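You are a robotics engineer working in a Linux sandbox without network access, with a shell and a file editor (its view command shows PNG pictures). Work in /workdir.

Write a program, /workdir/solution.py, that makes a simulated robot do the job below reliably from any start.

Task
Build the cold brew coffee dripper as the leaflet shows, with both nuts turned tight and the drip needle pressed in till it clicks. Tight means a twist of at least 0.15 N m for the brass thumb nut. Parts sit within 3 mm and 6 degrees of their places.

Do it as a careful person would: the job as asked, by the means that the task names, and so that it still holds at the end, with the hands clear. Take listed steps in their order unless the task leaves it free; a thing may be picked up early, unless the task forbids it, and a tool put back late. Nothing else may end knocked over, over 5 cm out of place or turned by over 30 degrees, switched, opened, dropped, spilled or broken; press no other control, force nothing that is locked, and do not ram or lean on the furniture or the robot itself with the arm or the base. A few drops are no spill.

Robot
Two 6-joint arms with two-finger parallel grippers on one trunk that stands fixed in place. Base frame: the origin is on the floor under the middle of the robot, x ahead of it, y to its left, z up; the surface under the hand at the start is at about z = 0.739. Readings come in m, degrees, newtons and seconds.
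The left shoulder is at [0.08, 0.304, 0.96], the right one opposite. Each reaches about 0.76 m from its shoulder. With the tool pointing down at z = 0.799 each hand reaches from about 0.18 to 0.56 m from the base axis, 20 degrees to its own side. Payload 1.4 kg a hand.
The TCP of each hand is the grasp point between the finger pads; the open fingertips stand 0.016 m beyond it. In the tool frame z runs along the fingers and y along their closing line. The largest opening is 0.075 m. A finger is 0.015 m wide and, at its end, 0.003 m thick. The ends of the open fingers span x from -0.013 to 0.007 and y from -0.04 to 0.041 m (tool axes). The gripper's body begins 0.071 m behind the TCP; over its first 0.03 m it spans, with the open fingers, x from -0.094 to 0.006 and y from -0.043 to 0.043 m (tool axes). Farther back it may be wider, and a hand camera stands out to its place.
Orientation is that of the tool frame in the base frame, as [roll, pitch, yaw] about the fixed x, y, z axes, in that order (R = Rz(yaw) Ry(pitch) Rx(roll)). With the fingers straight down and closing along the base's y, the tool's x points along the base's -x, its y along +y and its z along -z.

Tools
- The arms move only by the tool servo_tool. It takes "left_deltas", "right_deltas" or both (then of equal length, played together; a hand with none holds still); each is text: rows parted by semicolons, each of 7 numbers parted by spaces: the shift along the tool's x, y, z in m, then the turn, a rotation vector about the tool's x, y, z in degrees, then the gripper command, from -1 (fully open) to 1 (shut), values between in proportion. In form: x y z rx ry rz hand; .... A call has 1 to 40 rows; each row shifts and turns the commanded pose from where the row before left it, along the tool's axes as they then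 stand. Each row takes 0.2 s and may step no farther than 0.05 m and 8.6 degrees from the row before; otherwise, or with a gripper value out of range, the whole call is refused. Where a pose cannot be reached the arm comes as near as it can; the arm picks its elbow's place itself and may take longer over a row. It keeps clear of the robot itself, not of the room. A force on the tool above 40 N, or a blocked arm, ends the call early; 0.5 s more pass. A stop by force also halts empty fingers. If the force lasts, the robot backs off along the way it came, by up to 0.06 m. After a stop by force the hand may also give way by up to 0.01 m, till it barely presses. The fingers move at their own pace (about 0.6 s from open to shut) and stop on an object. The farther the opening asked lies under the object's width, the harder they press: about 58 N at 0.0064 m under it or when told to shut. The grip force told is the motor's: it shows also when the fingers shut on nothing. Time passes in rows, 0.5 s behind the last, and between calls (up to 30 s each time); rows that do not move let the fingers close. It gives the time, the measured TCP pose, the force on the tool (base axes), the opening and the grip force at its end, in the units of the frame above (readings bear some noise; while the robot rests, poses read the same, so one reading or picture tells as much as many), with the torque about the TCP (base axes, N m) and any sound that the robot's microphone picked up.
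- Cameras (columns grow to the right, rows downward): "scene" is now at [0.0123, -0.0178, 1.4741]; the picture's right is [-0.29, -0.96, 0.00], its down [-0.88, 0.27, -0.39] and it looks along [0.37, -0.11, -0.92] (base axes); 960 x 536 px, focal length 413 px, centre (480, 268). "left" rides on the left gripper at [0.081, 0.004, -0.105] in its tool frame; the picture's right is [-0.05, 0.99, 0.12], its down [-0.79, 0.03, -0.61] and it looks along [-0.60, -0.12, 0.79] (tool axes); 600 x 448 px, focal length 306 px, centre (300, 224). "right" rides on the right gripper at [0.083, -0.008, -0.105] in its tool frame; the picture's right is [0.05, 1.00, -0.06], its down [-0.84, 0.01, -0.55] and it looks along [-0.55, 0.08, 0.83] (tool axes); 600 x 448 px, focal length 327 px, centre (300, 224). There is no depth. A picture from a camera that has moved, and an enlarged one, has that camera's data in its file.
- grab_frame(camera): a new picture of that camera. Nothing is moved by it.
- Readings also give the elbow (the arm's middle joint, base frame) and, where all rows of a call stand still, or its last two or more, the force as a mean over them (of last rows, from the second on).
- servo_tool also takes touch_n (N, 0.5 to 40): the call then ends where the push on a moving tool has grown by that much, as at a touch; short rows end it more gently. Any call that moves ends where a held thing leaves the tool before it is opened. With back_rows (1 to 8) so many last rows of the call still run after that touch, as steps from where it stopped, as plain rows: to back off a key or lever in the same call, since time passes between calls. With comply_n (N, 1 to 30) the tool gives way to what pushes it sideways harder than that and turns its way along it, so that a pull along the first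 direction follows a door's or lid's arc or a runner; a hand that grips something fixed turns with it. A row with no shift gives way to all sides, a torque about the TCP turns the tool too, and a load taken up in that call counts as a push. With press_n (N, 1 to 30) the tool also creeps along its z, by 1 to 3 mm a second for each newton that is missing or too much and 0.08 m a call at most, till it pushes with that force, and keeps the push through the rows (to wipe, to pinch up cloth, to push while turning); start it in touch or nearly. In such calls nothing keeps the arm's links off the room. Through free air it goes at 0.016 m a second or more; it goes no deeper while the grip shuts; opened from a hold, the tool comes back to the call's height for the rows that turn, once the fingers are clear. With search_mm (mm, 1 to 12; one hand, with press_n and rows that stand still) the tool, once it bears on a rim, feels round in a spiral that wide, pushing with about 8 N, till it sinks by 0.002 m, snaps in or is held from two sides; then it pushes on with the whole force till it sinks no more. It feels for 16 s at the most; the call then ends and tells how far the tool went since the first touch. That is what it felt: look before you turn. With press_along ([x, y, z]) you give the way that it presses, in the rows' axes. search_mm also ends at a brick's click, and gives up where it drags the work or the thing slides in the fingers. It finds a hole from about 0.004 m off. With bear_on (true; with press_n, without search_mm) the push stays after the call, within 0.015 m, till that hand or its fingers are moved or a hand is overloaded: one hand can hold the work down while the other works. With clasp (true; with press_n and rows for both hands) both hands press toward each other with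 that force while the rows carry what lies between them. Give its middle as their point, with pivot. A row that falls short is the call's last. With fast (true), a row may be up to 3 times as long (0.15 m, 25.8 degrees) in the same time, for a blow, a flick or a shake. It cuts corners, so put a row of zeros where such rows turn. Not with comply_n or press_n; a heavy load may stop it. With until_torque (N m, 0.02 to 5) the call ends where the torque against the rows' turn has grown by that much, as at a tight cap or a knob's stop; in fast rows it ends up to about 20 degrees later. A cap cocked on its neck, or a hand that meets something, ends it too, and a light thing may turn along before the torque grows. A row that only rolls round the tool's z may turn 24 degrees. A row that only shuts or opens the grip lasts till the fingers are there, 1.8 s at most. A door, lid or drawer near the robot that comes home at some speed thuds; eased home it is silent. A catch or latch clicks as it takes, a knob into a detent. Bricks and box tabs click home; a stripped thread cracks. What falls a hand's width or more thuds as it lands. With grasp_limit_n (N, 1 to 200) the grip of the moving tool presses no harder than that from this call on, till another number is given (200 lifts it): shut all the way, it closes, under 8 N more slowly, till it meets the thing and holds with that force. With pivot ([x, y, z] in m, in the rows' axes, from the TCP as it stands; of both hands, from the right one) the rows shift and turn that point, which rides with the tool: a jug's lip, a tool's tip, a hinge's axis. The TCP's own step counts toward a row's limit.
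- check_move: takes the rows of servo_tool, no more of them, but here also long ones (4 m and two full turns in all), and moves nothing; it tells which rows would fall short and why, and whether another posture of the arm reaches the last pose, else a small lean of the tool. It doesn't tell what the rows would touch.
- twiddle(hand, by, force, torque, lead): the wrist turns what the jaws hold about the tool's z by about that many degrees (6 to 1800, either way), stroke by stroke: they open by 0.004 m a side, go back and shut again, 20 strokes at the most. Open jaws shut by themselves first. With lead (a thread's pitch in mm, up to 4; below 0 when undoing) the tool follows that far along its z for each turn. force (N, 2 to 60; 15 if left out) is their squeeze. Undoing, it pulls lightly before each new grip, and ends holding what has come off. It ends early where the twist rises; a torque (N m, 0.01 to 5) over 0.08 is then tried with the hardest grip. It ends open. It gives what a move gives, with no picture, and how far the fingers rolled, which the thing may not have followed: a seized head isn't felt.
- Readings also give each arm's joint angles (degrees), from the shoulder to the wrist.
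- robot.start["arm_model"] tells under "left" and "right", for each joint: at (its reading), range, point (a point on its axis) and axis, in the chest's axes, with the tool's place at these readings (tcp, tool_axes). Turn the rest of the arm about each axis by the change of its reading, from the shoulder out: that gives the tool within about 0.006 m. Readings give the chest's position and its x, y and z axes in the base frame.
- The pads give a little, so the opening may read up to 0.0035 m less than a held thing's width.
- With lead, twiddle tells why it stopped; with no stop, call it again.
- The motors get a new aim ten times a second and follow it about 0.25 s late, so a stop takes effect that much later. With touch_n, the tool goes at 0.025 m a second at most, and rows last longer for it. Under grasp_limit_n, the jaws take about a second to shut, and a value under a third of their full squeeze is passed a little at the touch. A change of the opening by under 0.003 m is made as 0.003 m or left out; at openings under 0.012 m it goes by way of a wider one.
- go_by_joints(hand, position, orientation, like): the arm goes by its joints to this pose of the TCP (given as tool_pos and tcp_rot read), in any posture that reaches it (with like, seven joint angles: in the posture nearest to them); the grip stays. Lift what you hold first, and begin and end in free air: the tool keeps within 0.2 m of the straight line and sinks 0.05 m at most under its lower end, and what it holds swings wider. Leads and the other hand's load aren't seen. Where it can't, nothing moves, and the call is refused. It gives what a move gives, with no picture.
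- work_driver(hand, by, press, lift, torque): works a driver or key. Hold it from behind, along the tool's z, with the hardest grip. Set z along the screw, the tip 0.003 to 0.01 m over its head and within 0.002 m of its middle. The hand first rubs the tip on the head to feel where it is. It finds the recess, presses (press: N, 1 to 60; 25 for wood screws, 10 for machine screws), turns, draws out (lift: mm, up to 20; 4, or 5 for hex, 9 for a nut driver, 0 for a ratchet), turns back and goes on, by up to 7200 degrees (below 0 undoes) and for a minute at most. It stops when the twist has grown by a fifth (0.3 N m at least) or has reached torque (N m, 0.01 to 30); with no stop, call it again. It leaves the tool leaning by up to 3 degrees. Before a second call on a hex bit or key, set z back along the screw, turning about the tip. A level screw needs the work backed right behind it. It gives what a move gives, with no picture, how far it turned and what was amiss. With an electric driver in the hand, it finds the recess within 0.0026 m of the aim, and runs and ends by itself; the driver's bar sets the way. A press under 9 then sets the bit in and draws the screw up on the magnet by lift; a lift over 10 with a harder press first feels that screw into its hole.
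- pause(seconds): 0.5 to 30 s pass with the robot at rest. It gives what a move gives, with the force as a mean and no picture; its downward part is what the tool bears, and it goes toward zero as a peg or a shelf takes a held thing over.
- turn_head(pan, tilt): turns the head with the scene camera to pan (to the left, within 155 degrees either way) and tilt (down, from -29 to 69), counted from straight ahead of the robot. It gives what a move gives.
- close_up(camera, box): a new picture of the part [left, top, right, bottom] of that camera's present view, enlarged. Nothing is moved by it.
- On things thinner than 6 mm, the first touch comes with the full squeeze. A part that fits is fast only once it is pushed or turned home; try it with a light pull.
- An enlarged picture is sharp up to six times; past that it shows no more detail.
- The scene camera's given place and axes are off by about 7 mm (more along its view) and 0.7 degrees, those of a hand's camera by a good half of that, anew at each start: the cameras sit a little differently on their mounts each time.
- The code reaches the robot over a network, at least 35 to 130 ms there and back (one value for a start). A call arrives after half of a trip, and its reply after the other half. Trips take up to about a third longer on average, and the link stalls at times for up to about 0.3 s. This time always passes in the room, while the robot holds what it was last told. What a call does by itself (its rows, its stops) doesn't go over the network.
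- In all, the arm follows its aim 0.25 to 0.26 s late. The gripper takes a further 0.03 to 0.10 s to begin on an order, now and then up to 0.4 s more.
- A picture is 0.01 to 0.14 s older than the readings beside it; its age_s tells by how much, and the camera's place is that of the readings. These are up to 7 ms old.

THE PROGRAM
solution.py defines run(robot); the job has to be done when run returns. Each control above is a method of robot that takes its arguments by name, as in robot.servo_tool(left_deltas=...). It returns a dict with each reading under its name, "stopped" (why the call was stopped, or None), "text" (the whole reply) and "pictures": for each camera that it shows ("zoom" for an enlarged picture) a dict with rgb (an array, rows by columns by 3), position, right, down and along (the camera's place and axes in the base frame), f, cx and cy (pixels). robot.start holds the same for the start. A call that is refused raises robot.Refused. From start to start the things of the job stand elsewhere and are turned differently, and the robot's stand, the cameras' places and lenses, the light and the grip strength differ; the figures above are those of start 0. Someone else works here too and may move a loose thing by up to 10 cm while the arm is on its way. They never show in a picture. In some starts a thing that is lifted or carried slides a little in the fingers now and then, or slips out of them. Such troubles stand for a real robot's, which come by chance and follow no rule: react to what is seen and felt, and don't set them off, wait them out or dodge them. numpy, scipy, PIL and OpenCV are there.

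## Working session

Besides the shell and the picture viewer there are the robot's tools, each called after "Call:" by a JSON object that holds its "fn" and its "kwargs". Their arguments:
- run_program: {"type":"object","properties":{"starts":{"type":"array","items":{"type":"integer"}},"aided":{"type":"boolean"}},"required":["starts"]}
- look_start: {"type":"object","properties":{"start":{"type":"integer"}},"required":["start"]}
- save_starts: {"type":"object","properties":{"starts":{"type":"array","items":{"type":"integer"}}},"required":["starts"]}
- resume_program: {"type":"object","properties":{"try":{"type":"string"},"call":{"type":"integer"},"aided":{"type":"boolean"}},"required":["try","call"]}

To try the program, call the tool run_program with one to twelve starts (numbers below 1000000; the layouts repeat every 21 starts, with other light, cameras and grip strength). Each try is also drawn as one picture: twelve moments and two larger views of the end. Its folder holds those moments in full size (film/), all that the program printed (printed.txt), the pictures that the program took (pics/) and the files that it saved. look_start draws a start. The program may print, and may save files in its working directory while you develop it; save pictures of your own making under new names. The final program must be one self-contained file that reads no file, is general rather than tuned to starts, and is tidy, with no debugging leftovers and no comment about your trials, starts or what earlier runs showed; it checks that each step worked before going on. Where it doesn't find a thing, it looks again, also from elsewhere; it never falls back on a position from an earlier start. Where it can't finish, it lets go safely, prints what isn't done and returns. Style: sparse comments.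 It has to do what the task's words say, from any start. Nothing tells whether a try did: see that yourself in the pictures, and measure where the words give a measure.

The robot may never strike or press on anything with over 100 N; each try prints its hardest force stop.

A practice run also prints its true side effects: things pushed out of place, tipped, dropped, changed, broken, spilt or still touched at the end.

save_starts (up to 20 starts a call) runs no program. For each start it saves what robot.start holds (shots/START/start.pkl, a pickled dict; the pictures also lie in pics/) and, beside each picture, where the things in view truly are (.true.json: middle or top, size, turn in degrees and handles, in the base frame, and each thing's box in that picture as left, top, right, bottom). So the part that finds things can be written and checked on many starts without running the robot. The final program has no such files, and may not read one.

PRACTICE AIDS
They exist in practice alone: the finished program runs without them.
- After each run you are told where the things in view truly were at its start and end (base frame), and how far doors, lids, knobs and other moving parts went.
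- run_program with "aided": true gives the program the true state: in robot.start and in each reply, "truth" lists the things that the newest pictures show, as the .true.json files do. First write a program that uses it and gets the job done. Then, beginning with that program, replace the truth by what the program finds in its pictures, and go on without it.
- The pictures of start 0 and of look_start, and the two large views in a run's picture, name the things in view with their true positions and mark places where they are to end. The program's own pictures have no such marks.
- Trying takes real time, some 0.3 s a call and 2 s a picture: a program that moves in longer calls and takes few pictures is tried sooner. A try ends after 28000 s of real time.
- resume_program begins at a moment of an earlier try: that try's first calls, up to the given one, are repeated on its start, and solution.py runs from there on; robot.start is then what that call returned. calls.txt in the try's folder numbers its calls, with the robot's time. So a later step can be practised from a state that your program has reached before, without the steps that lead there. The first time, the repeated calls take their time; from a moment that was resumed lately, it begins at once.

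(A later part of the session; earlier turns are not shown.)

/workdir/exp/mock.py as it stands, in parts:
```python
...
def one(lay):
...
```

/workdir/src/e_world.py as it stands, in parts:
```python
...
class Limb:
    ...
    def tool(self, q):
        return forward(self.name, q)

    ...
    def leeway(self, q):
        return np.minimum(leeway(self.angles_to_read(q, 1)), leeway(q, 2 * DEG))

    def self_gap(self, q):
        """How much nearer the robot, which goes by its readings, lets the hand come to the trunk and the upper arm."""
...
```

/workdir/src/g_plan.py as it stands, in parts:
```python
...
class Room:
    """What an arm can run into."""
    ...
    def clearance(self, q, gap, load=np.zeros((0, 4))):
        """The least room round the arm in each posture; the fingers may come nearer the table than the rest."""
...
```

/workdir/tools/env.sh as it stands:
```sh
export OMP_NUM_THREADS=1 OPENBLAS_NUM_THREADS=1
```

```bash
cd /workdir && cat src/g_plan.py src/h_arm.py
```

```text
from f_find import *


# ---------------------------------------------------------------- planning

# Width of each part where it is held, and the heights over its foot that suit the fingertips, in mm.
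GRIPS = {'cup': (60, (15, 23)), 'beaker': (52, (55, 72)), 'funnel': (56, (10, 15)), 'long': (22, (100, 120)),
         'shelf': (13.5, (2.5,)), 'amber': (54, (36, 52)), 'filter': (12, (39, 43)), 'dish': (56, (7, 11)),
         'short': (22, (42, 58)), 'nut': (24.4, (4, 6)), 'flask': (60, (42, 62)), 'needle': (12.6, (82,)),
         'lid': (60, (7, 10))}
SHELF_WALL, RIM = 29.25, 3.5 * MM
HOLLOW = ('cup', 'beaker', 'funnel', 'amber', 'dish', 'flask')
# The leaflet's steps, in mm: the part, its place along the base, the height of its foot over the base's foot, how far
# over that it first passes another part, where the snug fit begins, and the earlier steps whose parts take it.
Step = namedtuple('Step', 'kind x z entry snug on')
STEPS = [Step(*row) for row in (
    ('cup', 0, 12, 14, 14, ()), ('beaker', 0, 16, 28, 28, (0,)), ('funnel', 0, 93, 8, 8, (1,)),
    ('long', -SPAN, 13, 13, 13, ()), ('long', SPAN, 13, 13, 13, ()), ('shelf', 0, 145, 23, 23, (3, 4)),
    ('amber', 0, 127, 28, 28, (5,)), ('filter', 0, 131, 59, 30, (6,)), ('dish', 0, 184, 6, 6, (6,)),
    ('short', -SPAN, 155, 13, 13, (3,)), ('short', SPAN, 155, 13, 13, (4,)), ('shelf', 0, 225, 20, 20, (9, 10)),
    ('nut', -SPAN, 241, 5, 5, (9,)), ('nut', SPAN, 241, 5, 5, (10,)), ('flask', 0, 213, 22, 22, (11,)),
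    ('needle', 0, 217, 73, 12, (14,)), ('lid', 0, 284, 31, 31, (14,)))]
NUT_TRAVEL, PITCH = 6, 1
TIGHT, HARDEST_PUSH, STRETCHED = 0.27, 30, 48 * DEG


def grip_across(lean):
    """The tool's pose when it has an upright body between its fingertips at the origin."""
    deeper = np.sign(lean) * np.interp(abs(lean) / DEG, (30, 55, 70, 80), (0, 4.5, 4.5, 3)) * MM
    return frame((deeper, 0, 0), tool_axes(0, lean)) @ frame((np.interp(lean % np.pi, (0, 40 * DEG), (2.5 * MM, -2 * MM)), 0, -0.016))


def styles(kind, size):
    """Ways to hold a part, as tool poses in its frame, and what each costs."""
    found = []
    for lean in np.array([0, 8, 16, 24, 31, 37, 43, 48, 52, 55, 58, 61, 65, 70, 80, 90, 105, -75, -90]) * DEG:
        tips = grip_across(lean)
        for k, height in enumerate(GRIPS[kind][1]):
            cost = ((lean - 10 * DEG) / (45 * DEG)) ** 2 + 0.3 * k
            if kind == 'shelf':
                found += [(frame(R=rz(a * DEG)) @ shifted(tips, np.array([0, side * SHELF_WALL, height]) * MM * size),
                           cost + abs(a) / 40) for side in (-1, 1) for a in (-14, 0, 14) if 0 <= lean < 60 * DEG]
            else:
                found.append((raised(tips, height * MM * size), cost))
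    return [np.array(column) for column in zip(*found)]


def odd_holds(kind, size):
    """For each stretch of a toppled part, its width and the holds there that do for shifting it."""
    profile = SHAPES[kind].pieces[0].outer.profile * size
    leans = [(lean - back) * DEG for lean in (32, 40, 50, 62, 75, 90, 105, 120) for back in (0, 180)]
    for (radius, low), (_, high) in zip(profile, profile[1:]):
        if high - low > 2.5 * MM:
            heights = np.linspace(low, high, 3 + 2 * int((high - low) / 0.02))[1::2]
            yield 2 * radius, np.array([raised(grip_across(lean), height) for lean in leans for height in heights])


def rim_pinches(kind, size):
    """Tool poses in a hollow part's frame that have its rim between the fingers, most of them aslant."""
    shape = SHAPES[kind]
    return np.array([frame((0, side * (shape.radius * size - 1.5 * MM), shape.height * size - 8 * MM),
                           rx(-side * slant * DEG) @ tool_axes(0, lean * DEG)) @ frame(-PADS)
                     for side, lean, slant in product((-1, 1), (-20, 0, 20, 40), (0, 14, 24, 32, 38, 44, 50, 56))])


def squared(hold):
    """The hold that comes of a slanted pinch once the part has tipped flat against the pads."""
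    middle, closing = apply(hold, PADS), hold[:3, 1]
    return frame(middle, rot(unit(np.cross(UP, closing)) * np.arcsin(closing[2]))) @ shifted(hold, -middle)


class Room:
    """What an arm can run into."""

    def __init__(self, world, arm, but=(), alone=False):
        self.world, self.arm = world, arm
        self.items = [(t.shape, t.pose(), world.size_of(t.kind)) for t in world.known(but) if not t.held]
        self.items.append((TRUNK, np.eye(4), 1.0))
        for other in () if alone else set(world.arms.values()) - {arm}:
            balls = other.balls()[FINGER_BALLS - 12:] + (0, 0, 0, 0.02)
            self.items.append((Shape(Balls(np.vstack([balls, (*other.pose()[:3, 3], 0.06)]))), np.eye(4), 1.0))

    def only(self, thing, T):
        room = copy(self)
        room.items = [(thing.shape, T, self.world.size_of(thing.kind))]
        return room

    def gaps(self, balls, far=0.04):
        """Distance from each ball to the nearest thing."""
        flat = balls.reshape(-1, 4)
        P, r = flat[:, :3], flat[:, 3]
        nearest = np.full(len(P), far)
        low, high = P.min(0, initial=9) - 0.05 - far, P.max(0, initial=-9) + 0.05 + far
        for shape, T, size in self.items:
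            middle, half = apply(T, shape.middle * size), np.abs(T[:3, :3]) @ (shape.high - shape.middle) * size
            if np.all(middle + half > low) and np.all(middle - half < high):
                k = np.flatnonzero(P[:, 2] - r - nearest < middle[2] + half[2])
                k = k[np.max(np.abs(P[k] - middle) - half, 1) < r[k] + nearest[k]]
                if len(k):
                    nearest[k] = np.minimum(nearest[k], shape.distance(apply(inv(T), P[k]) / size) * size - r[k])
        return nearest.reshape(balls.shape[:-1])

    def clearance(self, q, gap, load=np.zeros((0, 4))):
        """The least room round the arm in each posture; the fingers may come nearer the table than the rest."""
        balls = self.arm.balls(q, gap, load)
        over_table = balls[..., 2] - balls[..., 3] - self.world.table
        over_table[..., :FINGER_BALLS] *= 6
        room = np.minimum(self.gaps(balls), over_table)
        room[..., FINGER_BALLS:] -= 3 * MM
        room[..., -LINK_BALLS:] -= 5 * MM
        return np.minimum(room.min(-1), 3 * self.arm.self_gap(q))

    def passable(self, path, gap, load, margin, ends):
        """Whether the joint path keeps the margin, which shrinks toward ends that lie closer to things."""
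        q = self.arm.subdivide(path, 0.012, 4 * DEG)
        at = self.arm.tool(q)[:, :3, 3]
        for end, clearance in ends:
            way = np.linalg.norm(at - self.arm.tool(end)[:3, 3], axis=1) + 0.05 * np.abs(q - end).max(1)
            margin = np.minimum(margin, clearance - 1.5 * MM + 0.15 * way)
        return bool(np.all(self.clearance(q, gap, load) > margin))

    def route(self, start, goal, gap, load):
        """Postures that lead from start to goal, or None."""
        arm, rng = self.arm, self.world.rng
        ends = [(q, float(self.clearance(q, gap, load))) for q in (start, goal)]
        for margin, count in ((0.025, 60), (0.015, 150), (0.007, 300)):
            def free(*path):
                return self.passable(path, gap, load, margin, ends)

            if free(start, goal):
                return [start, goal]
            share = np.clip(rng.uniform(-0.4, 1.4, (6 * count, 1)), 0, 1)
            T = arm.tool(start + share * (goal - start))
            out = unit((T[:, :3, 3] - shoulder(arm.name)) * (1, 1, 0))
            bold = rng.uniform(0.1, 1, (len(T), 1))
            shift = UP * rng.uniform(0, 0.25, (len(T), 1)) - out * rng.uniform(0, 0.15, (len(T), 1)) + rng.normal(0, 0.04, (len(T), 3))
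            via = arm.posture(shifted(T, bold * shift))
            via[:, 3] = np.minimum(via[:, 3], JOINT_HIGH[3] - 9 * DEG)
            via = via[arm.leeway(via) > 2 * DEG]
            via = via[self.clearance(via, gap, load) > margin][:count]
            via = sorted(via, key=lambda q: arm.way(start, q) + arm.way(q, goal))
            firsts, lasts = [], []
            for q in via:
                first, last = free(start, q), free(q, goal)
                if first and last:
                    return [start, q, goal]
                firsts, lasts = firsts + [q] * first, lasts + [q] * last
                for a, b in [(q, b) for b in lasts[-4:] if first] + [(a, q) for a in firsts[-4:] if last]:
                    if free(a, b):
                        return [start, a, b, goal]
        return None


# The tool's pose at the part, the part's pose, the open hand's pose clear of it, the width that is held, the opening,
# the lift that frees the part, and whether this is where the part belongs.
Grasp = namedtuple('Grasp', 'arm tool part clear width opening rise home')


class Grasps:
    """For each way to hold a thing, the best side from which an arm takes or leaves it at one pose."""

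    def __init__(self, room, thing, T, rise, home=False, holds=None, width=None):
        arm, size, kind = room.arm, room.world.size_of(thing.kind), thing.kind
        holds, cost = styles(kind, size) if holds is None else (holds, np.zeros(len(holds)))
        width = width or GRIPS[kind][0] * MM * size
        opening = min(OPEN, width + (0.008 if home else 0.016) + 0.014 * np.abs(holds[:, 2, 1]).max())
        if kind in SYMMETRY:
            sides = np.arange(0, 6.2, SYMMETRY[kind])
        elif 25 * DEG < tilt_of(T) < 155 * DEG:
            sides = np.arctan2(T[2, 1], T[2, 0]) + np.arange(0, 6.2, 15 * DEG)
        else:
            sides = bearing(arm.name, T[:3, 3]) - yaw_of(T) + np.arange(0, 6.2, 15 * DEG)
        parts = T @ frame(R=rz(sides))
        tools = parts @ holds[:, None]
        total = cost[:, None] + 12 * tools[..., 2, 1] ** 2
        total[np.abs(tools[..., 2, 1] - holds[:, None, 2, 1]) > 0.55] = np.inf
        itself = room.only(thing, T)

        def toll(poses, gap, live, loaded=False):
            """What it costs to be there, for the worst of the poses."""
            tolls = np.where(live, 0.0, np.inf)
            for pose in poses:
                q = arm.posture(pose)
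                leeway = arm.leeway(q)
                tolls[leeway < 2 * DEG] = np.inf
                k = np.isfinite(tolls)
                clear = room.clearance(q[k], gap)
                if not loaded:
                    clear = np.minimum(clear, 6 * itself.gaps(arm.balls(q[k], gap), 0.006).min(-1, initial=1))
                tight = np.where(clear > 1 * MM, 4 * np.exp(-np.abs(clear) / 0.005), np.inf) + 3 * np.exp(-leeway[k] / (5 * DEG))
                tolls[k] = np.maximum(tolls[k], tight + (q[k, 4] / 1.1) ** 2 + (q[k, 5] / 2.5) ** 2)
            return tolls

        total += toll([tools], opening, np.isfinite(total))
        if kind == 'needle' and home:
            q = arm.posture(tools)
            lead = HARDEST_PUSH * arm.wind_up(q, T[:3, 3])
            total += np.abs(lead).max(-1) / (10 * DEG) + np.maximum(0, 1 - arm.leeway(q + lead) / (2 * DEG))
        total += 0.5 * toll([raised(tools, rise), raised(tools, rise / 2)], width, np.isfinite(total), True)
        tips = tools[..., :3, 3] + 0.016 * tools[..., :3, 2]
        over = (apply(T, thing.shape.corners * size)[:, 2].max() - tips[..., 2:]) + max(0.022, 0.6 * rise * (kind == 'filter'))
        back = -tools[..., :3, 2]
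        beside = (thing.shape.radius * size + 0.03) / (np.linalg.norm(back[..., :2], axis=-1, keepdims=True) + 1e-6)
        ways = np.array([back * np.minimum(over / np.maximum(back[..., 2:], 0.1), beside), UP * over])
        tolls = np.array([toll([shifted(tools, way * t) for t in (1, 0.6, 0.3)], opening, np.isfinite(total)) for way in ways])
        total += 0.5 * tolls.min(0)
        self.pose, self.cost = T, total.min(1)
        clear = shifted(tools, np.where((tolls[0] <= tolls[1])[..., None], *ways))
        self.best = [Grasp(arm, tools[k, s], parts[s], clear[k, s], width, opening, rise, home)
                     for k, s in enumerate(total.argmin(1))]
from g_plan import *


# ---------------------------------------------------------------- moving

class Setback(Exception):
    """A step didn't go as planned and has to be begun again."""


class Stopped(Setback):
    """The robot ended a move early."""


class Astray(Setback):
    """A thing isn't where it was thought to be."""


class Arm(Limb):
    """Moves by true poses, which it turns into the poses that have to be commanded."""

    FRICTION = np.array([0.05, 0.3, 0.12, 0.45, 0.45, 0.48]) * DEG
    LAG = np.array([0, 0, 0, 0.45, 0.45, 0.45])
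    STIFFNESS = np.array([400, 400, 400, 10, 10, 10])

    def connect(self, call):
        self.call, self.opening, self.load = call, OPEN, None
        self.command = self.read
        self.relax()

    def relax(self):
        """Takes the place where the arm has got to as the place where it is meant to be."""
        self.meant, self.sense, self.trim = self.q, np.zeros(6), np.zeros(6)

    @property
    def aim(self):
        """The true posture that the present command stands for."""
        return self.meant + self.error(self.levers_at(self.meant))

    @property
    def parked(self):
        a = SIDE[self.name] * 65 * DEG
        return inverse(self.name, frame(shoulder(self.name) + 0.25 * heading(a) + UP * 0.05, tool_axes(a, 0)))

    def send(self, commands, **options):
        """Each command is a pose or a new opening of the fingers."""
        rows, now, stride = [], self.command, np.array([0.048, 8.3 * DEG]) * (3 if options.get('fast') else 1)
        for T in commands:
            if np.isscalar(T):
                self.opening, T = T, now
            last, count = now, 1 + int(np.max(gap_between(now, T) / stride))
            for k in range(count):
                D = inv(now) @ blend(last, T, (k + 1) / count)
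                shift, turn = D[:3, 3].round(4), (rotvec(D[:3, :3]) / DEG).round(2)
                now = now @ frame(shift, rot(turn * DEG))
                rows.append((' '.join(f'{value:.4f}' for value in (*shift, *turn, 1 - 2 * self.opening / OPEN)), now))
        for k in range(0, len(rows), 40):
            texts, poses = zip(*rows[k:k + 40])
            self.call('servo_tool', **{self.name + '_deltas': '; '.join(texts)}, **options)
            self.command = poses[-1]

    def stay(self):
        """Makes the place where the arm stands its command."""
        self.command = self.read
        self.relax()
        position, orientation, like = self.told
        with suppress(Setback):
            self.call('go_by_joints', hand=self.name, position=position, orientation=orientation, like=like)

    def follow(self, postures, opening=None, **options):
        """Goes through these true postures, one in each row, with each joint's command ahead by its friction and lag."""
        aims = []
        for q in self.angles_to_read(np.array(postures)):
            self.sense, self.meant = np.clip(self.sense + (q - self.meant) / (0.25 * DEG), -1, 1), q
            aims.append(q + self.sense * self.FRICTION + self.trim)
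        aims += self.LAG * np.diff(aims, axis=0, append=aims[-1:])
        self.send([opening] * (opening is not None) + list(forward(self.name, np.clip(aims, JOINT_LOW, JOINT_HIGH))), **options)

    def travel(self, path):
        postures = []
        for a, b in zip(path, path[1:]):
            stretch = self.subdivide(np.array([a, b]), 0.032 if self.load else 0.042, 7.5 * DEG)
            postures += [(2 * a + stretch[1]) / 3, *(stretch[1:-1]), (stretch[-2] + 2 * b) / 3, b]
        self.trim = np.zeros(6)
        self.follow(postures + postures[-1:])

    def straight(self, start, *poses, step):
        """Postures from pose to pose, at most `step` apart."""
        way = []
        for A, B in zip((start,) + poses, poses):
            count = 1 + int(np.max(np.divide(gap_between(A, B), (step, 6 * DEG))))
            way += [blend(A, B, (k + 1) / count) for k in range(count)]
        return list(self.posture(np.array(way)))

    def line(self, *poses, step=0.012, **options):
        postures = self.straight(self.tool(self.aim), *poses, step=step)
        self.follow(postures + postures[-1:], **options)

    def stroke(self, T, run_up=0.007 * UP):
        """Comes to T with every joint from one side. What that misses by repeats, and is allowed for from then on."""
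        start = self.posture(shifted(T, run_up)) + np.array([0.35, 0, 0, 0, -0.7, 0.7]) * DEG
        postures = self.straight(self.tool(self.aim), self.tool(start), step=0.01)
        self.follow(postures + list(start + np.outer((0, 0.35, 0.65, 0.87, 1, 1), self.posture(T) - start)))

    def learn(self):
        self.trim = np.clip(self.trim + 0.8 * (self.meant - self.q), -1.5 * DEG, 1.5 * DEG)

    def settle(self, T, within, run_up=0.007 * UP):
        for k in range(4):
            self.stroke(T, run_up)
            miss = apply(self.pose(), TIPS) - apply(T, TIPS)
            note('   settle', miss / MM, gap_between(T, self.pose())[1] / DEG, self.trim / DEG)  # DEV
            if norm(miss) < within * (1 + k / 3):
                return
            if norm(miss) > 6 * MM:
                raise Setback("something is in the hand's way")
            self.learn()

    @contextmanager
    def way_back(self):
        """If the work inside fails, takes the hand straight back to where that began."""
        start = self.tool(self.aim)
        try:
            yield
        except Setback:
            with suppress(Setback):
                self.ease()
                self.line(start, step=0.008)
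            raise

    def jaws(self, opening, squeeze=200):
        self.send([opening], grasp_limit_n=squeeze)
        return self.gap

    def ease(self, *opening):
        """Takes the strain out of the joints, so that the hand doesn't jump when the fingers open."""
        self.relax()
        self.send([blend(self.command, self.read, 0.5), self.read, self.read, *opening])

    def wind_up(self, q, point):
        """How far the soft joints' commands must lead for each newton of straight downward push at a point."""
        _, points, axes = chain(self.name, q)
        return -np.cross(axes, point - points)[..., 2] / self.STIFFNESS

    def press(self, T, point, more):
        """Aims at T and pushes down on the point by so many newtons more."""
        q = self.posture(T)
        self.trim = self.trim + more * self.wind_up(q, point)
        self.trim[3:] += 0.5 * np.clip(self.meant - self.q, -DEG, DEG)[3:]
        self.follow([q] * 3)

    @property
    def twisting(self):
        """The clockwise torque on what is held: the mean of what the wrist's lag and the motors tell beyond friction."""
        axes = chain(self.name, self.q)[2][4:, 2]
        by_lag = -axes @ ((self.meant + self.trim - self.q) * self.STIFFNESS)[4:] / (axes @ axes)
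        return (by_lag + self.torque[2] - self.FRICTION[5] * self.STIFFNESS[5]) / 2
```

```bash
cd /workdir && cat src/j_choose.py src/dev.py; cat exp/mock.py; (. tools/env.sh; timeout 560 python exp/mock.py > /tmp/mock_all.txt 2>&1 &) 
```

```text
from i_sight import *


# ---------------------------------------------------------------- choosing what to move where

LIFT = 0.016
SLENDER = ('long', 'needle')


def costs_of(grasps):
    return np.array([g.cost for g in grasps])


def outward(p):
    return bearing('left' if p[1] > 0 else 'right', p)


class Tower:
    """The posts and what they carry. Each storey can tip, shear and twist in the play of its posts."""

    STOREYS = (('long', 26, 145), ('short', 155, 225))

    def __init__(self, base):
        self.base, self.belief = base, base.world.belief

    @property
    def parts(self):
        parts = [t for t in self.base.world.things if t.parent is self.base and t.kind not in ('cup', 'beaker', 'funnel')]
        return sorted(parts, key=lambda t: -t.local[2, 3])

    @property
    def top_shelf(self):
        return next(t for t in self.parts if t.kind == 'shelf')

    @property
    def leans(self):
        return any(norm(self.belief.x[t.own[:2]]) > 6 * MM for t in self.parts if t.kind == 'shelf')

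    def loosen(self, sigma):
        for posts, foot, top in self.STOREYS:
            ways = np.zeros((3, len(self.belief.x)))
            for part in self.parts:
                x, _, z = part.local[:3, 3] / MM
                if part.kind == posts:
                    moves = [(0, foot - z, 0, 1, 0, 0), (z - foot, 0, 0, 0, 1, 0), (0, 0, 0, x / (foot - top), 0, 0.5)]
                elif z > top - 20:
                    moves = [(0, foot - z, 0, 1, 0, 0), (top - foot, 0, 0, 0, 0, 0), (0, x, 0, 0, 0, 1)]
                else:
                    continue
                ways[:, part.own] = moves * np.repeat((MM, 1), 3) @ np.kron(np.eye(2), part.local[:3, :3])
            self.belief.P += (ways.T * np.square(sigma)) @ ways

    def straighten(self):
        for part in self.parts:
            self.belief.fade(part.own, spread(0.5, 0.2, 0.2, 1))
        self.loosen(np.full(3, 0.4 * DEG))


class Planner(Observer):
    def __init__(self, robot):
        super().__init__(robot)
        self.base, self.built = self.world.one('base'), []
        self.tower = Tower(self.base)

    @property
    def step(self):
        return STEPS[len(self.built)]

    @property
    def mates(self):
        return [self.built[k] for k in self.step.on] or [self.base]

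    @property
    def seat(self):
        """Where the part of this step belongs, going by the parts that take it."""
        step, mates = self.step, self.mates
        T = self.base.pose() @ frame(np.array([step.x, 0, step.z]) * MM * self.world.scale)
        if step.on:
            tops = [apply(t.place(), UP * t.shape.height) for t in mates]
            T[:2, 3] = np.mean(tops, 0)[:2]
            if len(mates) == 2:
                T[:3, :3] = rz(np.arctan2(*(tops[1] - tops[0])[1::-1]))
            elif step.kind == 'short':
                T[:3, :3] = rz(yaw_of(mates[0].pose()))
        return T

    @property
    def headroom(self):
        return (self.step.entry * self.world.scale + 14) * MM

    def offset(self, thing):
        """How far the part is from the seat, in mm at nominal size."""
        return (thing.position - self.seat[:3, 3]) / MM / self.world.scale

    def grasps(self, thing, T, rise, home=False, without=(), **how):
        return [Grasps(Room(self.world, arm, [thing, *without], alone=True), thing, T, rise, home, **how) for arm in self.arms]

    def takings(self, thing, **how):
        rise = self.headroom if thing.parent else {'long': 0.024, 'needle': 0.026}.get(thing.kind, LIFT)
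        return self.grasps(thing, thing.pose(), rise, **how)

    def free_spots(self, thing, radius, elbow_room):
        """Places on the table, the handiest first."""
        world = self.world
        grid = grid_over([(0.26, -0.56), (0.54, 0.56)], 0.035) + UP * world.table
        free = Room(world, self.arms[0], [thing], alone=True).gaps(with_radii(grid + UP * 0.012, 0.0), 0.2)
        free = np.minimum(free, world.inside_table(grid)) - radius
        appeal = np.minimum(free, elbow_room) - 0.15 * np.linalg.norm(grid[:, :2] - (0.38, 0), axis=1) - (free < 0.012)
        while appeal.max() > -0.5:
            spot = grid[np.argmax(appeal)]
            appeal[np.linalg.norm(grid - spot, axis=1) < 0.08] = -1
            yield spot

    def stands(self, thing, elbow_room=0.06):
        """Poses in which a part stands firmly on the table."""
        stances = [] if thing.kind in SLENDER else turns(frame(), SYMMETRY.get(thing.kind, 0.1), 46 * DEG)
        return islice((shifted(T, p) for p in self.free_spots(thing, thing.shape.radius, elbow_room) for T in stances), 12)

    def beds(self, thing):
        """Poses in which a part can be laid on its side."""
        for stance in toppled(thing.kind, self.world.scale)[:1]:
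            for p in islice(self.free_spots(thing, thing.shape.reach, 0.06), 3):
                yield from (shifted(T, p) for T in turns(frame(R=rz(outward(p))) @ stance, 2 * np.pi, 61 * DEG))

    def on_edge(self, thing, T):
        """The part tipped away from the robot, but only so far that it rocks back to T when let go."""
        shape, a = thing.shape, outward(T[:3, 3])
        foot = np.max(shape.corners[shape.corners[:, 2] < SLACK] @ T[:3, :3].T @ heading(a))
        edge, tip = T[:3, 3] + foot * heading(a), min(np.arctan(foot / shape.skin[:, 2].mean()) / 2, 24 * DEG)
        return frame(edge, rot(tip * heading(a + np.pi / 2))) @ shifted(T, -edge)

    def stops(self, thing):
        """The grasps at the seat and at places on the way, each with what it costs to go on from there."""
        leavings = self.grasps(thing, self.seat, self.headroom, True)
        through = costs_of(leavings)
        yield leavings, 0
        for T in (*self.stands(thing), *(self.beds(thing) if thing.fallen else ())):
            ways = [self.grasps(thing, T, LIFT)]
            onward = np.min(costs_of(ways[0]) + through) + 2
            if thing.fallen and T[2, 2] > 0.5:
                ways.append(self.grasps(thing, self.on_edge(thing, T), LIFT))
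            for leavings in ways:
                through = np.minimum(through, costs_of(leavings) + onward)
                yield leavings, onward

    def plan(self, takings, stops):
        """The cheapest way to bring one of the things to one of the stops: the thing and its two grasps."""
        best, enough = (np.inf,), min(g.cost.min() for pair in takings.values() for g in pair)
        for rank, (leavings, onward) in enumerate(stops if np.isfinite(enough) else ()):
            for thing in takings:
                for taking, leaving in zip(takings[thing], leavings):
                    whim = self.world.rng.uniform(0, 1.5 * max(0, self.setbacks - 1), len(taking.cost))
                    cost = taking.cost + leaving.cost + onward + whim
                    k = np.argmin(cost)
                    if cost[k] < best[0]:
                        best = (cost[k], thing, taking.best[k], leaving.best[k])
            enough += 1 if rank else 6 + min(12, *(g.cost.min() for g in leavings))
            if best[0] <= enough:
                break
        note('plan', list(takings)[0].kind, best[0], *([best[2].arm.name, (best[2].arm.posture(best[2].tool) / DEG).round(), 'lean', np.arccos(-best[2].tool[2, 2]) / DEG, np.arccos(-best[3].tool[2, 2]) / DEG, 'home' if best[3].home else best[3].part[:3, 2:].T.ravel()] if len(best) > 1 else []))  # DEV
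        return best[1:]

    def plan_pinch(self, thing):
        """A plan to bring a hollow part nearer by its rim, which reaches farther than a grasp across it."""
        if thing.kind not in HOLLOW:
            return ()
        pinches, room = rim_pinches(thing.kind, self.world.scale), Room(self.world, self.arms[0], [thing], alone=True)
        takings, holds = self.takings(thing, holds=pinches, width=RIM), np.array([squared(T) for T in pinches])
        for taking, (k, hold) in product(takings, enumerate(holds)):
            tipped = apply(taking.best[k].tool @ inv(hold), thing.shape.skin * self.world.scale)
            taking.cost[k] += 0 if room.gaps(with_radii(tipped, 3 * MM)).min() > 0 else np.inf
        return self.plan({thing: takings}, ((self.grasps(thing, T, LIFT, holds=holds, width=RIM), 0) for T in self.stands(thing)))

    def plan_shift(self, thing):
        """A plan to move a toppled part to a handier place, held wherever the fingers can get at it."""
        if not thing.fallen:
            return ()
        places = [(leavings[0].pose, onward) for leavings, onward in self.stops(thing) if 0 < onward < np.inf]
        for width, holds in odd_holds(thing.kind, self.world.scale):
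            grasps = partial(self.grasps, thing, rise=LIFT, holds=holds, width=width)
            plan = self.plan({thing: grasps(thing.pose())}, ((grasps(T), onward) for T, onward in places))
            if plan:
                return plan
        return ()

    def plan_room(self, thing):
        """A plan to set aside a part that keeps the hands from this one or from its seat."""
        def cost(without):
            rest = costs_of(self.grasps(thing, self.seat, self.headroom, True, without)).min() if walled_in else through
            return np.min(costs_of(self.takings(thing, without=without)) + rest)

        through = np.min([costs_of(leavings) + onward for leavings, onward in self.stops(thing)], 0)
        walled_in = np.isinf(through.min())
        spot = self.seat[:3, 3] if walled_in else thing.middle
        others = [t for t in self.world.loose() if t.kind not in (*FITTINGS, *SLENDER) and t is not thing]
        others = sorted(others, key=lambda t: norm((t.middle - spot)[:2]) - t.shape.height / 2)[:5]
        for count in (1, 2, 3):
            groups = {group: cost(group) for group in combinations(others, count)}
            for other in dict.fromkeys(t for group in sorted(groups, key=groups.get) if groups[group] < 50 for t in group):
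                plan = self.plan({other: self.takings(other)}, ((self.grasps(other, T, LIFT), 0) for T in self.stands(other, 0.13)))
                if plan:
                    return plan
        return ()

    def plan_drag(self, thing, count=5000):
        """An arm, the pose in which its shut fingers bear on a low part, and the way along which they draw it."""
        world, rng, skin = self.world, self.world.rng, apply(thing.place(), thing.shape.skin)
        found = [(np.inf,)]
        for arm in self.arms if thing.fallen or thing.shape.height < 1.4 * thing.shape.radius else ():
            room, out = Room(world, arm, [thing], alone=True), bearing(arm.name, thing.middle)
            axes = tool_axes(rng.normal(out, 0.3, count), rng.uniform(0, 1.2, count)) @ rz(rng.integers(-1, 2, count) * np.pi / 2)
            tools = frame(rng.choice(skin, count) + rng.normal(0, 5 * MM, (count, 3)), axes) @ frame(-TIPS)
            tools = tools[arm.leeway(arm.posture(raised(tools, 0.02))) > 2 * DEG]
            tools = tools[arm.leeway(arm.posture(tools)) > 2 * DEG]

            def depth(poses):
                return -room.only(thing, thing.pose()).gaps(moved_balls(poses, hand_balls(0))).min(-1, initial=1)

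            tools = tools[np.maximum(depth(raised(tools, 4 * MM)), depth(raised(tools, 12 * MM))) < 0][:500]
            for way in 0.045 * rz(out + np.arange(12) * np.pi / 6)[..., 0]:
                free = [room.gaps(with_radii(skin + t * way, 0.0)).min() for t in (0, 0.3, 0.6, 1)]
                if min(free[1:]) < min(free[0] - MM, 0) or world.inside_table(thing.middle + way) < 0.08:
                    continue
                bite = np.minimum([depth(shifted(tools, t * way)) for t in (0.1, 0.17)], 5 * MM).mean(0)
                q = arm.posture(np.array([shifted(tools[bite > 2.5 * MM], t * way) for t in (0, 0.5, 1)]))
                usable = np.all((arm.leeway(q) > 2 * DEG) & (room.clearance(q, 0) > 3 * MM), 0)
                remote = abs(norm((thing.middle + way - shoulder(arm.name))[:2]) - 0.36) - min(free[-1], 0.025)
                found += [(remote - 8 * b, arm, T, way) for b, T in zip(bite[bite > 2.5 * MM][usable], arm.tool(q[0, usable]))]
        note('drag', thing.kind, len(found))  # DEV
        return min(found, key=lambda row: row[0])[1:]

    def plan_righting(self):
        """A part and a grasp by which a free hand can bring the leaning tower upright."""
        parts = self.tower.parts
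        for thing in [t for t in parts if t in self.built and t.kind not in ('filter', 'nut', 'needle')]:
            takings = self.grasps(thing, thing.pose(), 0)
            for arm, taking in zip(self.arms, takings):
                taking.cost += np.inf if arm.load else 0
            plan = self.plan({thing: takings}, [(self.grasps(thing, thing.nominal(), 0, without=parts), 0)])
            if plan:
                return plan[:2]
        return ()

    def plan_leaving(self, arm, reluctance):
        """How the held part can be left as it now sits in the fingers: in its seat, or else on the table."""
        thing, room = arm.load, Room(self.world, arm, alone=True)
        as_held = partial(Grasps, room, thing, holds=np.array([inv(thing.pose()) @ arm.pose()]), width=arm.gap + MM)
        ways = [(6 + k / 2, as_held(T, LIFT)) for k, T in enumerate(self.stands(thing))]
        ways += [(14, as_held(self.on_edge(thing, T), LIFT)) for T in self.stands(thing)]
        ways += [(18, as_held(T, LIFT)) for T in self.beds(thing)]
        if thing.kind == self.step.kind and not self.base.lost:
            ways.append((reluctance + 20 * self.tower.leans, as_held(self.seat, self.headroom, True)))
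        if not any(np.isfinite(grasps.cost[0]) for _, grasps in ways):
            raise Setback(f'there is no way to put the {thing.kind} down')
        extra, grasps = min(ways, key=lambda way: way[0] + way[1].cost[0])
        note('leaving', thing.kind, extra + grasps.cost[0], grasps.best[0].home)  # DEV
        return grasps.best[0]
import sys, time, os, pickle, re, numpy as np, cv2
np.set_printoptions(precision=2,suppress=True,linewidth=220)
TIME={};LIMIT=3000;BEAT=time.time();OUT=None;REC=None;N=0;STOP=99;T0=time.time()
def note(*a):
    global OUT
    if OUT is None: OUT=open('say.txt','w')
    print('%d/%.0f/%.0f'%(REC.n,REC.t,time.time()-T0) if REC else '',*[('%.3g'%x if isinstance(x,float) else re.sub(r'\[ +','[',re.sub(' +',' ',str(x))) if isinstance(x,np.ndarray) else x) for x in a],file=OUT,flush=True)
class Done(BaseException): pass
def watchdog():
    import faulthandler
    while time.time()-BEAT<240 and time.time()-T0<LIMIT: time.sleep(2)
    faulthandler.dump_traceback(open('hang.txt','w'));os._exit(3)
class Rec:
    def __init__(s, robot):
        global REC
        s._r=robot; s.start=robot.start; s.Refused=robot.Refused; s.n=0; s.t=robot.start.get('time_s',0); s.f=open('log.pkl','wb'); s.last=robot.start;REC=s;s.truth={}
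        s._put('start',{},robot.start)
        import threading;threading.Thread(target=watchdog,daemon=True).start()
    def _put(s,name,kw,r):
        global BEAT;BEAT=time.time()
        d={k:v for k,v in r.items() if k!='pictures'};d['real']=time.time()-T0;d['took']=dict(TIME)
        d['pictures']={c:{k:v for k,v in p.items() if k!='rgb'} for c,p in r['pictures'].items()}
        pickle.dump((s.n,name,kw,d),s.f); s.f.flush()
        if r.get('truth'): s.truth=r['truth']
    def __getattr__(s,name):
        def call(**kw):
            t0=time.time();r=getattr(s._r,name)(**kw);TIME[name]=TIME.get(name,0)+time.time()-t0;s.n+=1; s._put(name,kw,r);s.t=r.get('time_s',s.t)
            if 'left_tool_pos' in r: s.last=r
            if r.get('stopped'): note('STOP',r['stopped'][:110])
            for l in r['text'].splitlines():
                if re.search('sound|heard|click|thud|crack',l): note('SOUND',l[:150])
            return r
        return call
def sighted(job,pictures,things,tried,fit):
    global N
    w=job.world;x=w.outcome(fit);t=things[0];N+=1
    arm=w.arms.get(pictures[0].camera)
    from a_geom import inv,apply
    rel=lambda x: t.pose(x)[:3,3]-(arm.pose(x)[:3,3] if arm else 0)
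    note('    sight#%d'%N,','.join(t.kind for t in things),' '.join('%.2f'%r[0] for r in tried),' '.join('%.2f/%d'%fit.support(view=v) for v in range(len(pictures))),'z2 %.0f'%(fit.x@fit.x),'d',(rel(x)-rel(w.belief.x))*1000)
    ims=[]
    for v,p in enumerate(pictures):
        im=p.rgb.copy()
        for tr in fit.traces:
            if tr.view==v:
                for u,s in zip(tr.uv,tr.support): cv2.circle(im,tuple((u*8).round().astype(int).tolist()),6,(0,255,0) if s>.4 else (255,0,0),-1,cv2.LINE_AA,3)
        ims.append(cv2.resize(im,None,fx=448/im.shape[0],fy=448/im.shape[0],interpolation=cv2.INTER_AREA))
    os.makedirs('ov',exist_ok=True);cv2.imwrite('ov_%03d.jpg'%N,np.hstack(ims)[...,::-1])
def checkpoint(job):
    r=job.robot;job.robot=None
    for v in job.views.values():
        for k in ('tones','hues','pyramid'): v.__dict__.pop(k,None)
    import gzip
    keep={k:v.rgb for k,v in job.views.items()};raw=job.raw;job.raw=None
    for v in job.views.values(): v.rgb=None
    pickle.dump(job,gzip.open('state_%d.pkl'%REC.n,'wb',1));job.robot=r;job.raw=raw
    for k,v in job.views.items(): v.rgb=keep[k]
    note('== checkpoint',len(job.built),'s %.4f table %.4f real %.0f'%(job.world.scale,job.world.table,time.time()-T0),'cpu %.0f'%time.process_time(),{k:round(v) for k,v in TIME.items()})
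    truth(job)
    if len(job.built)>=STOP: raise Done
def truth(job):
    T=REC.truth if REC else [];b=[t for t in T if 'base' in t['name']]
    if b:
        b=b[0];s=b['size'][0]/.2;a=np.radians(b['yaw']);R=np.array([[np.cos(a),np.sin(a)],[-np.sin(a),np.cos(a)]])
        note('   truth s %.3f'%s,b['centre'],b['yaw'],*['%s %s %s t%.0f%s;'%(t['name'].split()[-1],(d*1000/s).round(),((np.array(t['foot_top_z'])-b['foot_top_z'][0])*1000/s).round(1),t.get('tilt',0),' y%.0f'%((t['yaw']-b['yaw']+45)%90-45) if 'post' in t['name'] or 'shelf' in t['name'] else '') for t in T[::-1] if t is not b and np.all(np.abs(d:=R@(np.array(t['centre'])-b['centre'])[:2])<(.1,.06))])
def restore(f,robot=None):
    import gzip
    job=pickle.load(gzip.open(f,'rb'));job.robot=robot
    from c_shapes import SHAPES
    for t in job.world.things: t.shape=SHAPES[t.kind]
    for a in job.world.arms.values(): a.levers=a.levers_at(a.q)
    import j_choose;job.tower=j_choose.Tower(job.base)
    if REC: REC.n=int(f.split('_')[-1][:-4])
    return job
def final(job):
    note('== final',len(job.built),'real %.0f'%(time.time()-T0),'cpu %.0f'%time.process_time(),{k:round(v) for k,v in TIME.items()})
    if REC and not job.base.lost:
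        import numpy as np
        p=job.close_up('scene',np.vstack([t.corners for t in [job.base]+job.built]));cv2.imwrite('final.jpg',p.rgb[...,::-1]);truth(job)

def setback(job):
    if REC and job.setbacks>=7: final(job);raise Done
"""Kinematic stand-in for the robot, with perfect sight: tests planning and routing."""
import sys; sys.path[:0]=['/workdir/exp','/workdir/tools','/workdir/src']
from mkw import *
from k_build import *
import dev,time,traceback
from scipy.spatial.transform import Rotation
class Fake:
    def __init__(s,w):
        s.w=w;s.T={h:a.read.copy() for h,a in w.arms.items()};s.g={h:.075 for h in SIDE};s.t=0;s.n=0;s.job=None;s.width=.024;s.low=9
    def true(s,h):
        a=s.w.arms[h];q=inverse(h,s.T[h]);return a.tool(q+a.error(a.levers_at(q)))
    def reply(s):
        r=dict(stopped=None,text='',heard='click' if max(abs(a.trim[1]) for a in s.w.arms.values())>.002 else '')
        for h in SIDE: r.update({h+'_tool_pos':s.T[h][:3,3].copy(),h+'_tcp_rot':Rotation.from_matrix(s.T[h][:3,:3]).as_euler('xyz',degrees=True),h+'_finger_gap':s.g[h],h+'_grip_force':9,h+'_contact_force':[0,0,0],h+'_ft_torque':[0,0,0],h+'_joint angles':0})
        return r
    def servo_tool(s,**kw):
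        s.n+=1;s.t+=.6
        if kw.get('grasp_limit_n')==12: return dict(s.reply(),stopped='torque')
        for h in SIDE:
            for row in kw[h+'_deltas'].split(';') if h+'_deltas' in kw else ():
                v=np.array(row.split(),float);assert norm(v[:3])<=.05 and norm(v[3:6])<=8.6*(3 if kw.get('fast') else 1) and abs(v[6])<=1
                s.T[h]=s.T[h]@frame(v[:3],rot(v[3:6]*DEG));s.g[h]=(1-v[6])*.0375;s.t+=.2
                if v[6]==1: s.g[h]=s.width-.001
        return s.reply()
    def go_by_joints(s,**kw): return s.reply()
    class Refused(Exception): pass
    def pause(s,**kw): return s.reply()
class Mock(Builder):
    def __init__(s,lay):
        w=s.world=true_world(lay);s.robot=Fake(w);s.arms=list(w.arms.values());s.heard='';s.setbacks=0
        for a in s.arms: a.__class__=Arm;a.levers=a.levers_at(a.q);a.squeeze=0;a.connect(s.call)
        s.base,s.built=w.one('base'),[];s.tower=Tower(s.base)
        setup(s)
    def pictures(s,*a): return []
    close_up=pictures
    def sight(s,*a,**k): return True
    def take_hold(s,t,g): s.robot.width=g.width;return Builder.take_hold(s,t,g)
    def drag(s,t,arm,tool,way):
        T=t.pose();Builder.drag(s,t,arm,tool,way);r=(apply(tool,TIPS)-t.middle)[:2];rho=t.shape.reach*.55
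        t.lay(frame(t.middle+way*.8,rz((r[0]*way[1]-r[1]*way[0])/(r@r+rho**2)*.7))@shifted(T,-t.middle),np.zeros(6));note('plan drag','%d,%d,%d'%(*t.middle[:2]/MM,np.arctan2(*t.pose()[1::-1,2])/DEG))
    def search(s):
        s.park(*s.arms)
        for t in s.world.things:
            if t.lost and t.last is not None: t.lay(t.last,np.zeros(6))
        if s.setbacks>2: raise KeyError('too many setbacks')
import os
def setup(j):
    w=j.world;dx=float(os.environ.get('DX',0))*MM;rng=np.random.default_rng(int(os.environ.get('SEED',0))+int(j.base.position[0]*1e5))
    for a in j.arms: w.belief.x[a.footing]=(dx,0,0,0,-1.2*DEG,0)
    for kind in os.environ.get('TOPPLE','').split():
        t=w.one(kind);S=toppled(kind,w.scale)
        for _ in range(300):
            T=frame((rng.uniform(.25,.62),rng.uniform(-.5,.5),w.table),rz(rng.uniform(0,7)))@S[rng.integers(len(S))]
            P=apply(T,t.shape.skin*w.scale)
            if Room(w,j.arms[0],[t],True).gaps(with_radii(P,0.)).min()>.006 and w.inside_table(P).min()>0: break
        t.lay(T,np.zeros(6))
Arm.twisting=property(lambda s:.3)
def one(lay):
    dev.OUT=open(f'/tmp/mock_{lay}.txt','w');dev.checkpoint=lambda j:None;t0=time.time();j=Mock(lay);e=''
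    try:
        for _ in STEPS: j.do_step()
        j.stand_back()
    except KeyError as x: e=str(x)
    except Setback as x: e=str(x)
    except Exception: e=traceback.format_exc()[-700:]
    txt=open(f'/tmp/mock_{lay}.txt').read().splitlines()
    return '%d built %d sim %.0f calls %d cpu %.0f %s'%(lay,len(j.built),j.robot.t,j.robot.n,time.time()-t0,e)+''.join('\n      '+l for l in dict.fromkeys(txt) if l.startswith(' plan') and 'home' not in l or 'SETBACK' in l or l.startswith(' plan') and float(l.split()[2])>9)
if __name__=='__main__':
    from multiprocessing import Pool
    with Pool(2) as P:
        for r in P.imap(one,[int(a) for a in sys.argv[1:]] or range(21)): print(r,flush=True)
```

```bash
sleep 240; cut -c1-170 /tmp/mock_all.txt | head -90
```

```text
0 built 2 sim 74 calls 35 cpu 19 'too many setbacks'
       SETBACK Setback('there is no free way for the arm')
1 built 2 sim 93 calls 43 cpu 26 'too many setbacks'
       plan funnel inf
       plan short 7.86 left [-6. 39. 106. -21. 21. 14.] lean 58 58 [0. 0. 1. 0.3 -0.07 0.74]
       SETBACK Setback('there is no free way for the arm')
2 built 17 sim 760 calls 343 cpu 44 
3 built 2 sim 62 calls 33 cpu 18 'too many setbacks'
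       SETBACK Setback('there is no free way for the arm')
4 built 17 sim 746 calls 344 cpu 54 
5 built 10 sim 334 calls 168 cpu 166 there is no free way for the arm
       SETBACK Setback('there is no free way for the arm')
```

```bash
cd /workdir && pkill -f mock.py; tail -12 /tmp/mock_0.txt | cut -c1-200; tail -8 /tmp/mock_3.txt | cut -c1-200; cat > exp/t.py <<'E'
import sys; sys.path[:0]=['/workdir/exp','/workdir/tools','/workdir/src']
from mock import *
route=Room.route
def r(s,start,goal,gap,load):
    p=route(s,start,goal,gap,load)
    if p is None:
        a=s.arm
        for q in (start,goal): print(a.name,(q/DEG).round(),a.tool(q)[:3,3],'clear',s.clearance(q,gap,load),'self',a.self_gap(q),'lee',a.leeway(q)/DEG)
        Q=np.linspace(start,goal,15);print((s.clearance(Q,gap,load)/MM).round(),(a.self_gap(Q)/MM).round())
        sys.exit()
    return p
Room.route=r
print(one(int(sys.argv[1])))
E
. tools/env.sh; timeout 100 python exp/t.py 0; timeout 100 python exp/t.py 3
```

```text
   down 24.5 [-0.13 0.05 24.95] [0. 0. 0.]
   down 17.5 [0.04 -0.01 17.37] [0. 0. 0.]
   down 10.5 [0.1 -0.17 10.42] [0. 0. 0.]
   down 3.5 [0.16 -0.28 3.38] [0. 0. 0.]
   down -1.5 [0.22 -0.31 -1.66] [0. 0. 0.]
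   seated True [0. 0. 0.] 0
 plan funnel 5.37 right [27. 66. 55. 29. -8. -14.] lean 31 31 home
 SETBACK Setback('there is no free way for the arm')
 plan funnel 5.37 right [27. 66. 55. 29. -8. -14.] lean 31 31 home
 SETBACK Setback('there is no free way for the arm')
 plan funnel 5.45 right [27. 66. 55. 29. -8. -14.] lean 31 31 home
 SETBACK Setback('there is no free way for the arm')
   down -1.5 [-0.05 -0.84 -1.91] [0. 0. 0.]
   seated True [0. 0. 0.] 0
 plan funnel 6.28 left [-27. 77. 41. 15. -13. -12.] lean 48 48 home
 SETBACK Setback('there is no free way for the arm')
 plan funnel 6.28 left [-27. 77. 41. 15. -13. -12.] lean 48 48 home
 SETBACK Setback('there is no free way for the arm')
 plan funnel 6.52 left [-27. 77. 41. 16. -13. -12.] lean 48 48 home
 SETBACK Setback('there is no free way for the arm')
right [ 36.   9. 122.  25.  -0.  -0.] [ 0.33 -0.1   0.87] clear 0.02042715336145484 self 0.05815189190283545 lee 35.81334957832075
right [ 27.  58.  64.  29.  -9. -15.] [ 0.57 -0.05  0.8 ] clear 0.005671304287660142 self 0.24103033741113317 lee 16.170764091063653
[20. 20. 25. 26. 23. 21. 18. 16. 14. 11. 10.  6. -3.  1.  6.] [ 58. 137. 152. 167. 181. 193. 204. 213. 222. 228. 234. 238. 240. 241. 241.]
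left [-12.  15. 113.  36.  -0.   0.] [0.39 0.23 0.87] clear 0.022864128140359846 self 0.1332332402790265 lee 32.6111159826209
left [-26.  62.  63.   8. -14. -13.] [ 0.61 -0.01  0.79] clear 0.0051493847124388726 self 0.30621729425434685 lee 16.160251583216265
[23. 15. 16. 22. 19. 17. 15. 13. 11. 10.  8.  7.  6.  5.  5.] [133. 153. 171. 190. 207. 223. 238. 252. 264. 275. 284. 290. 296. 301. 306.]
```

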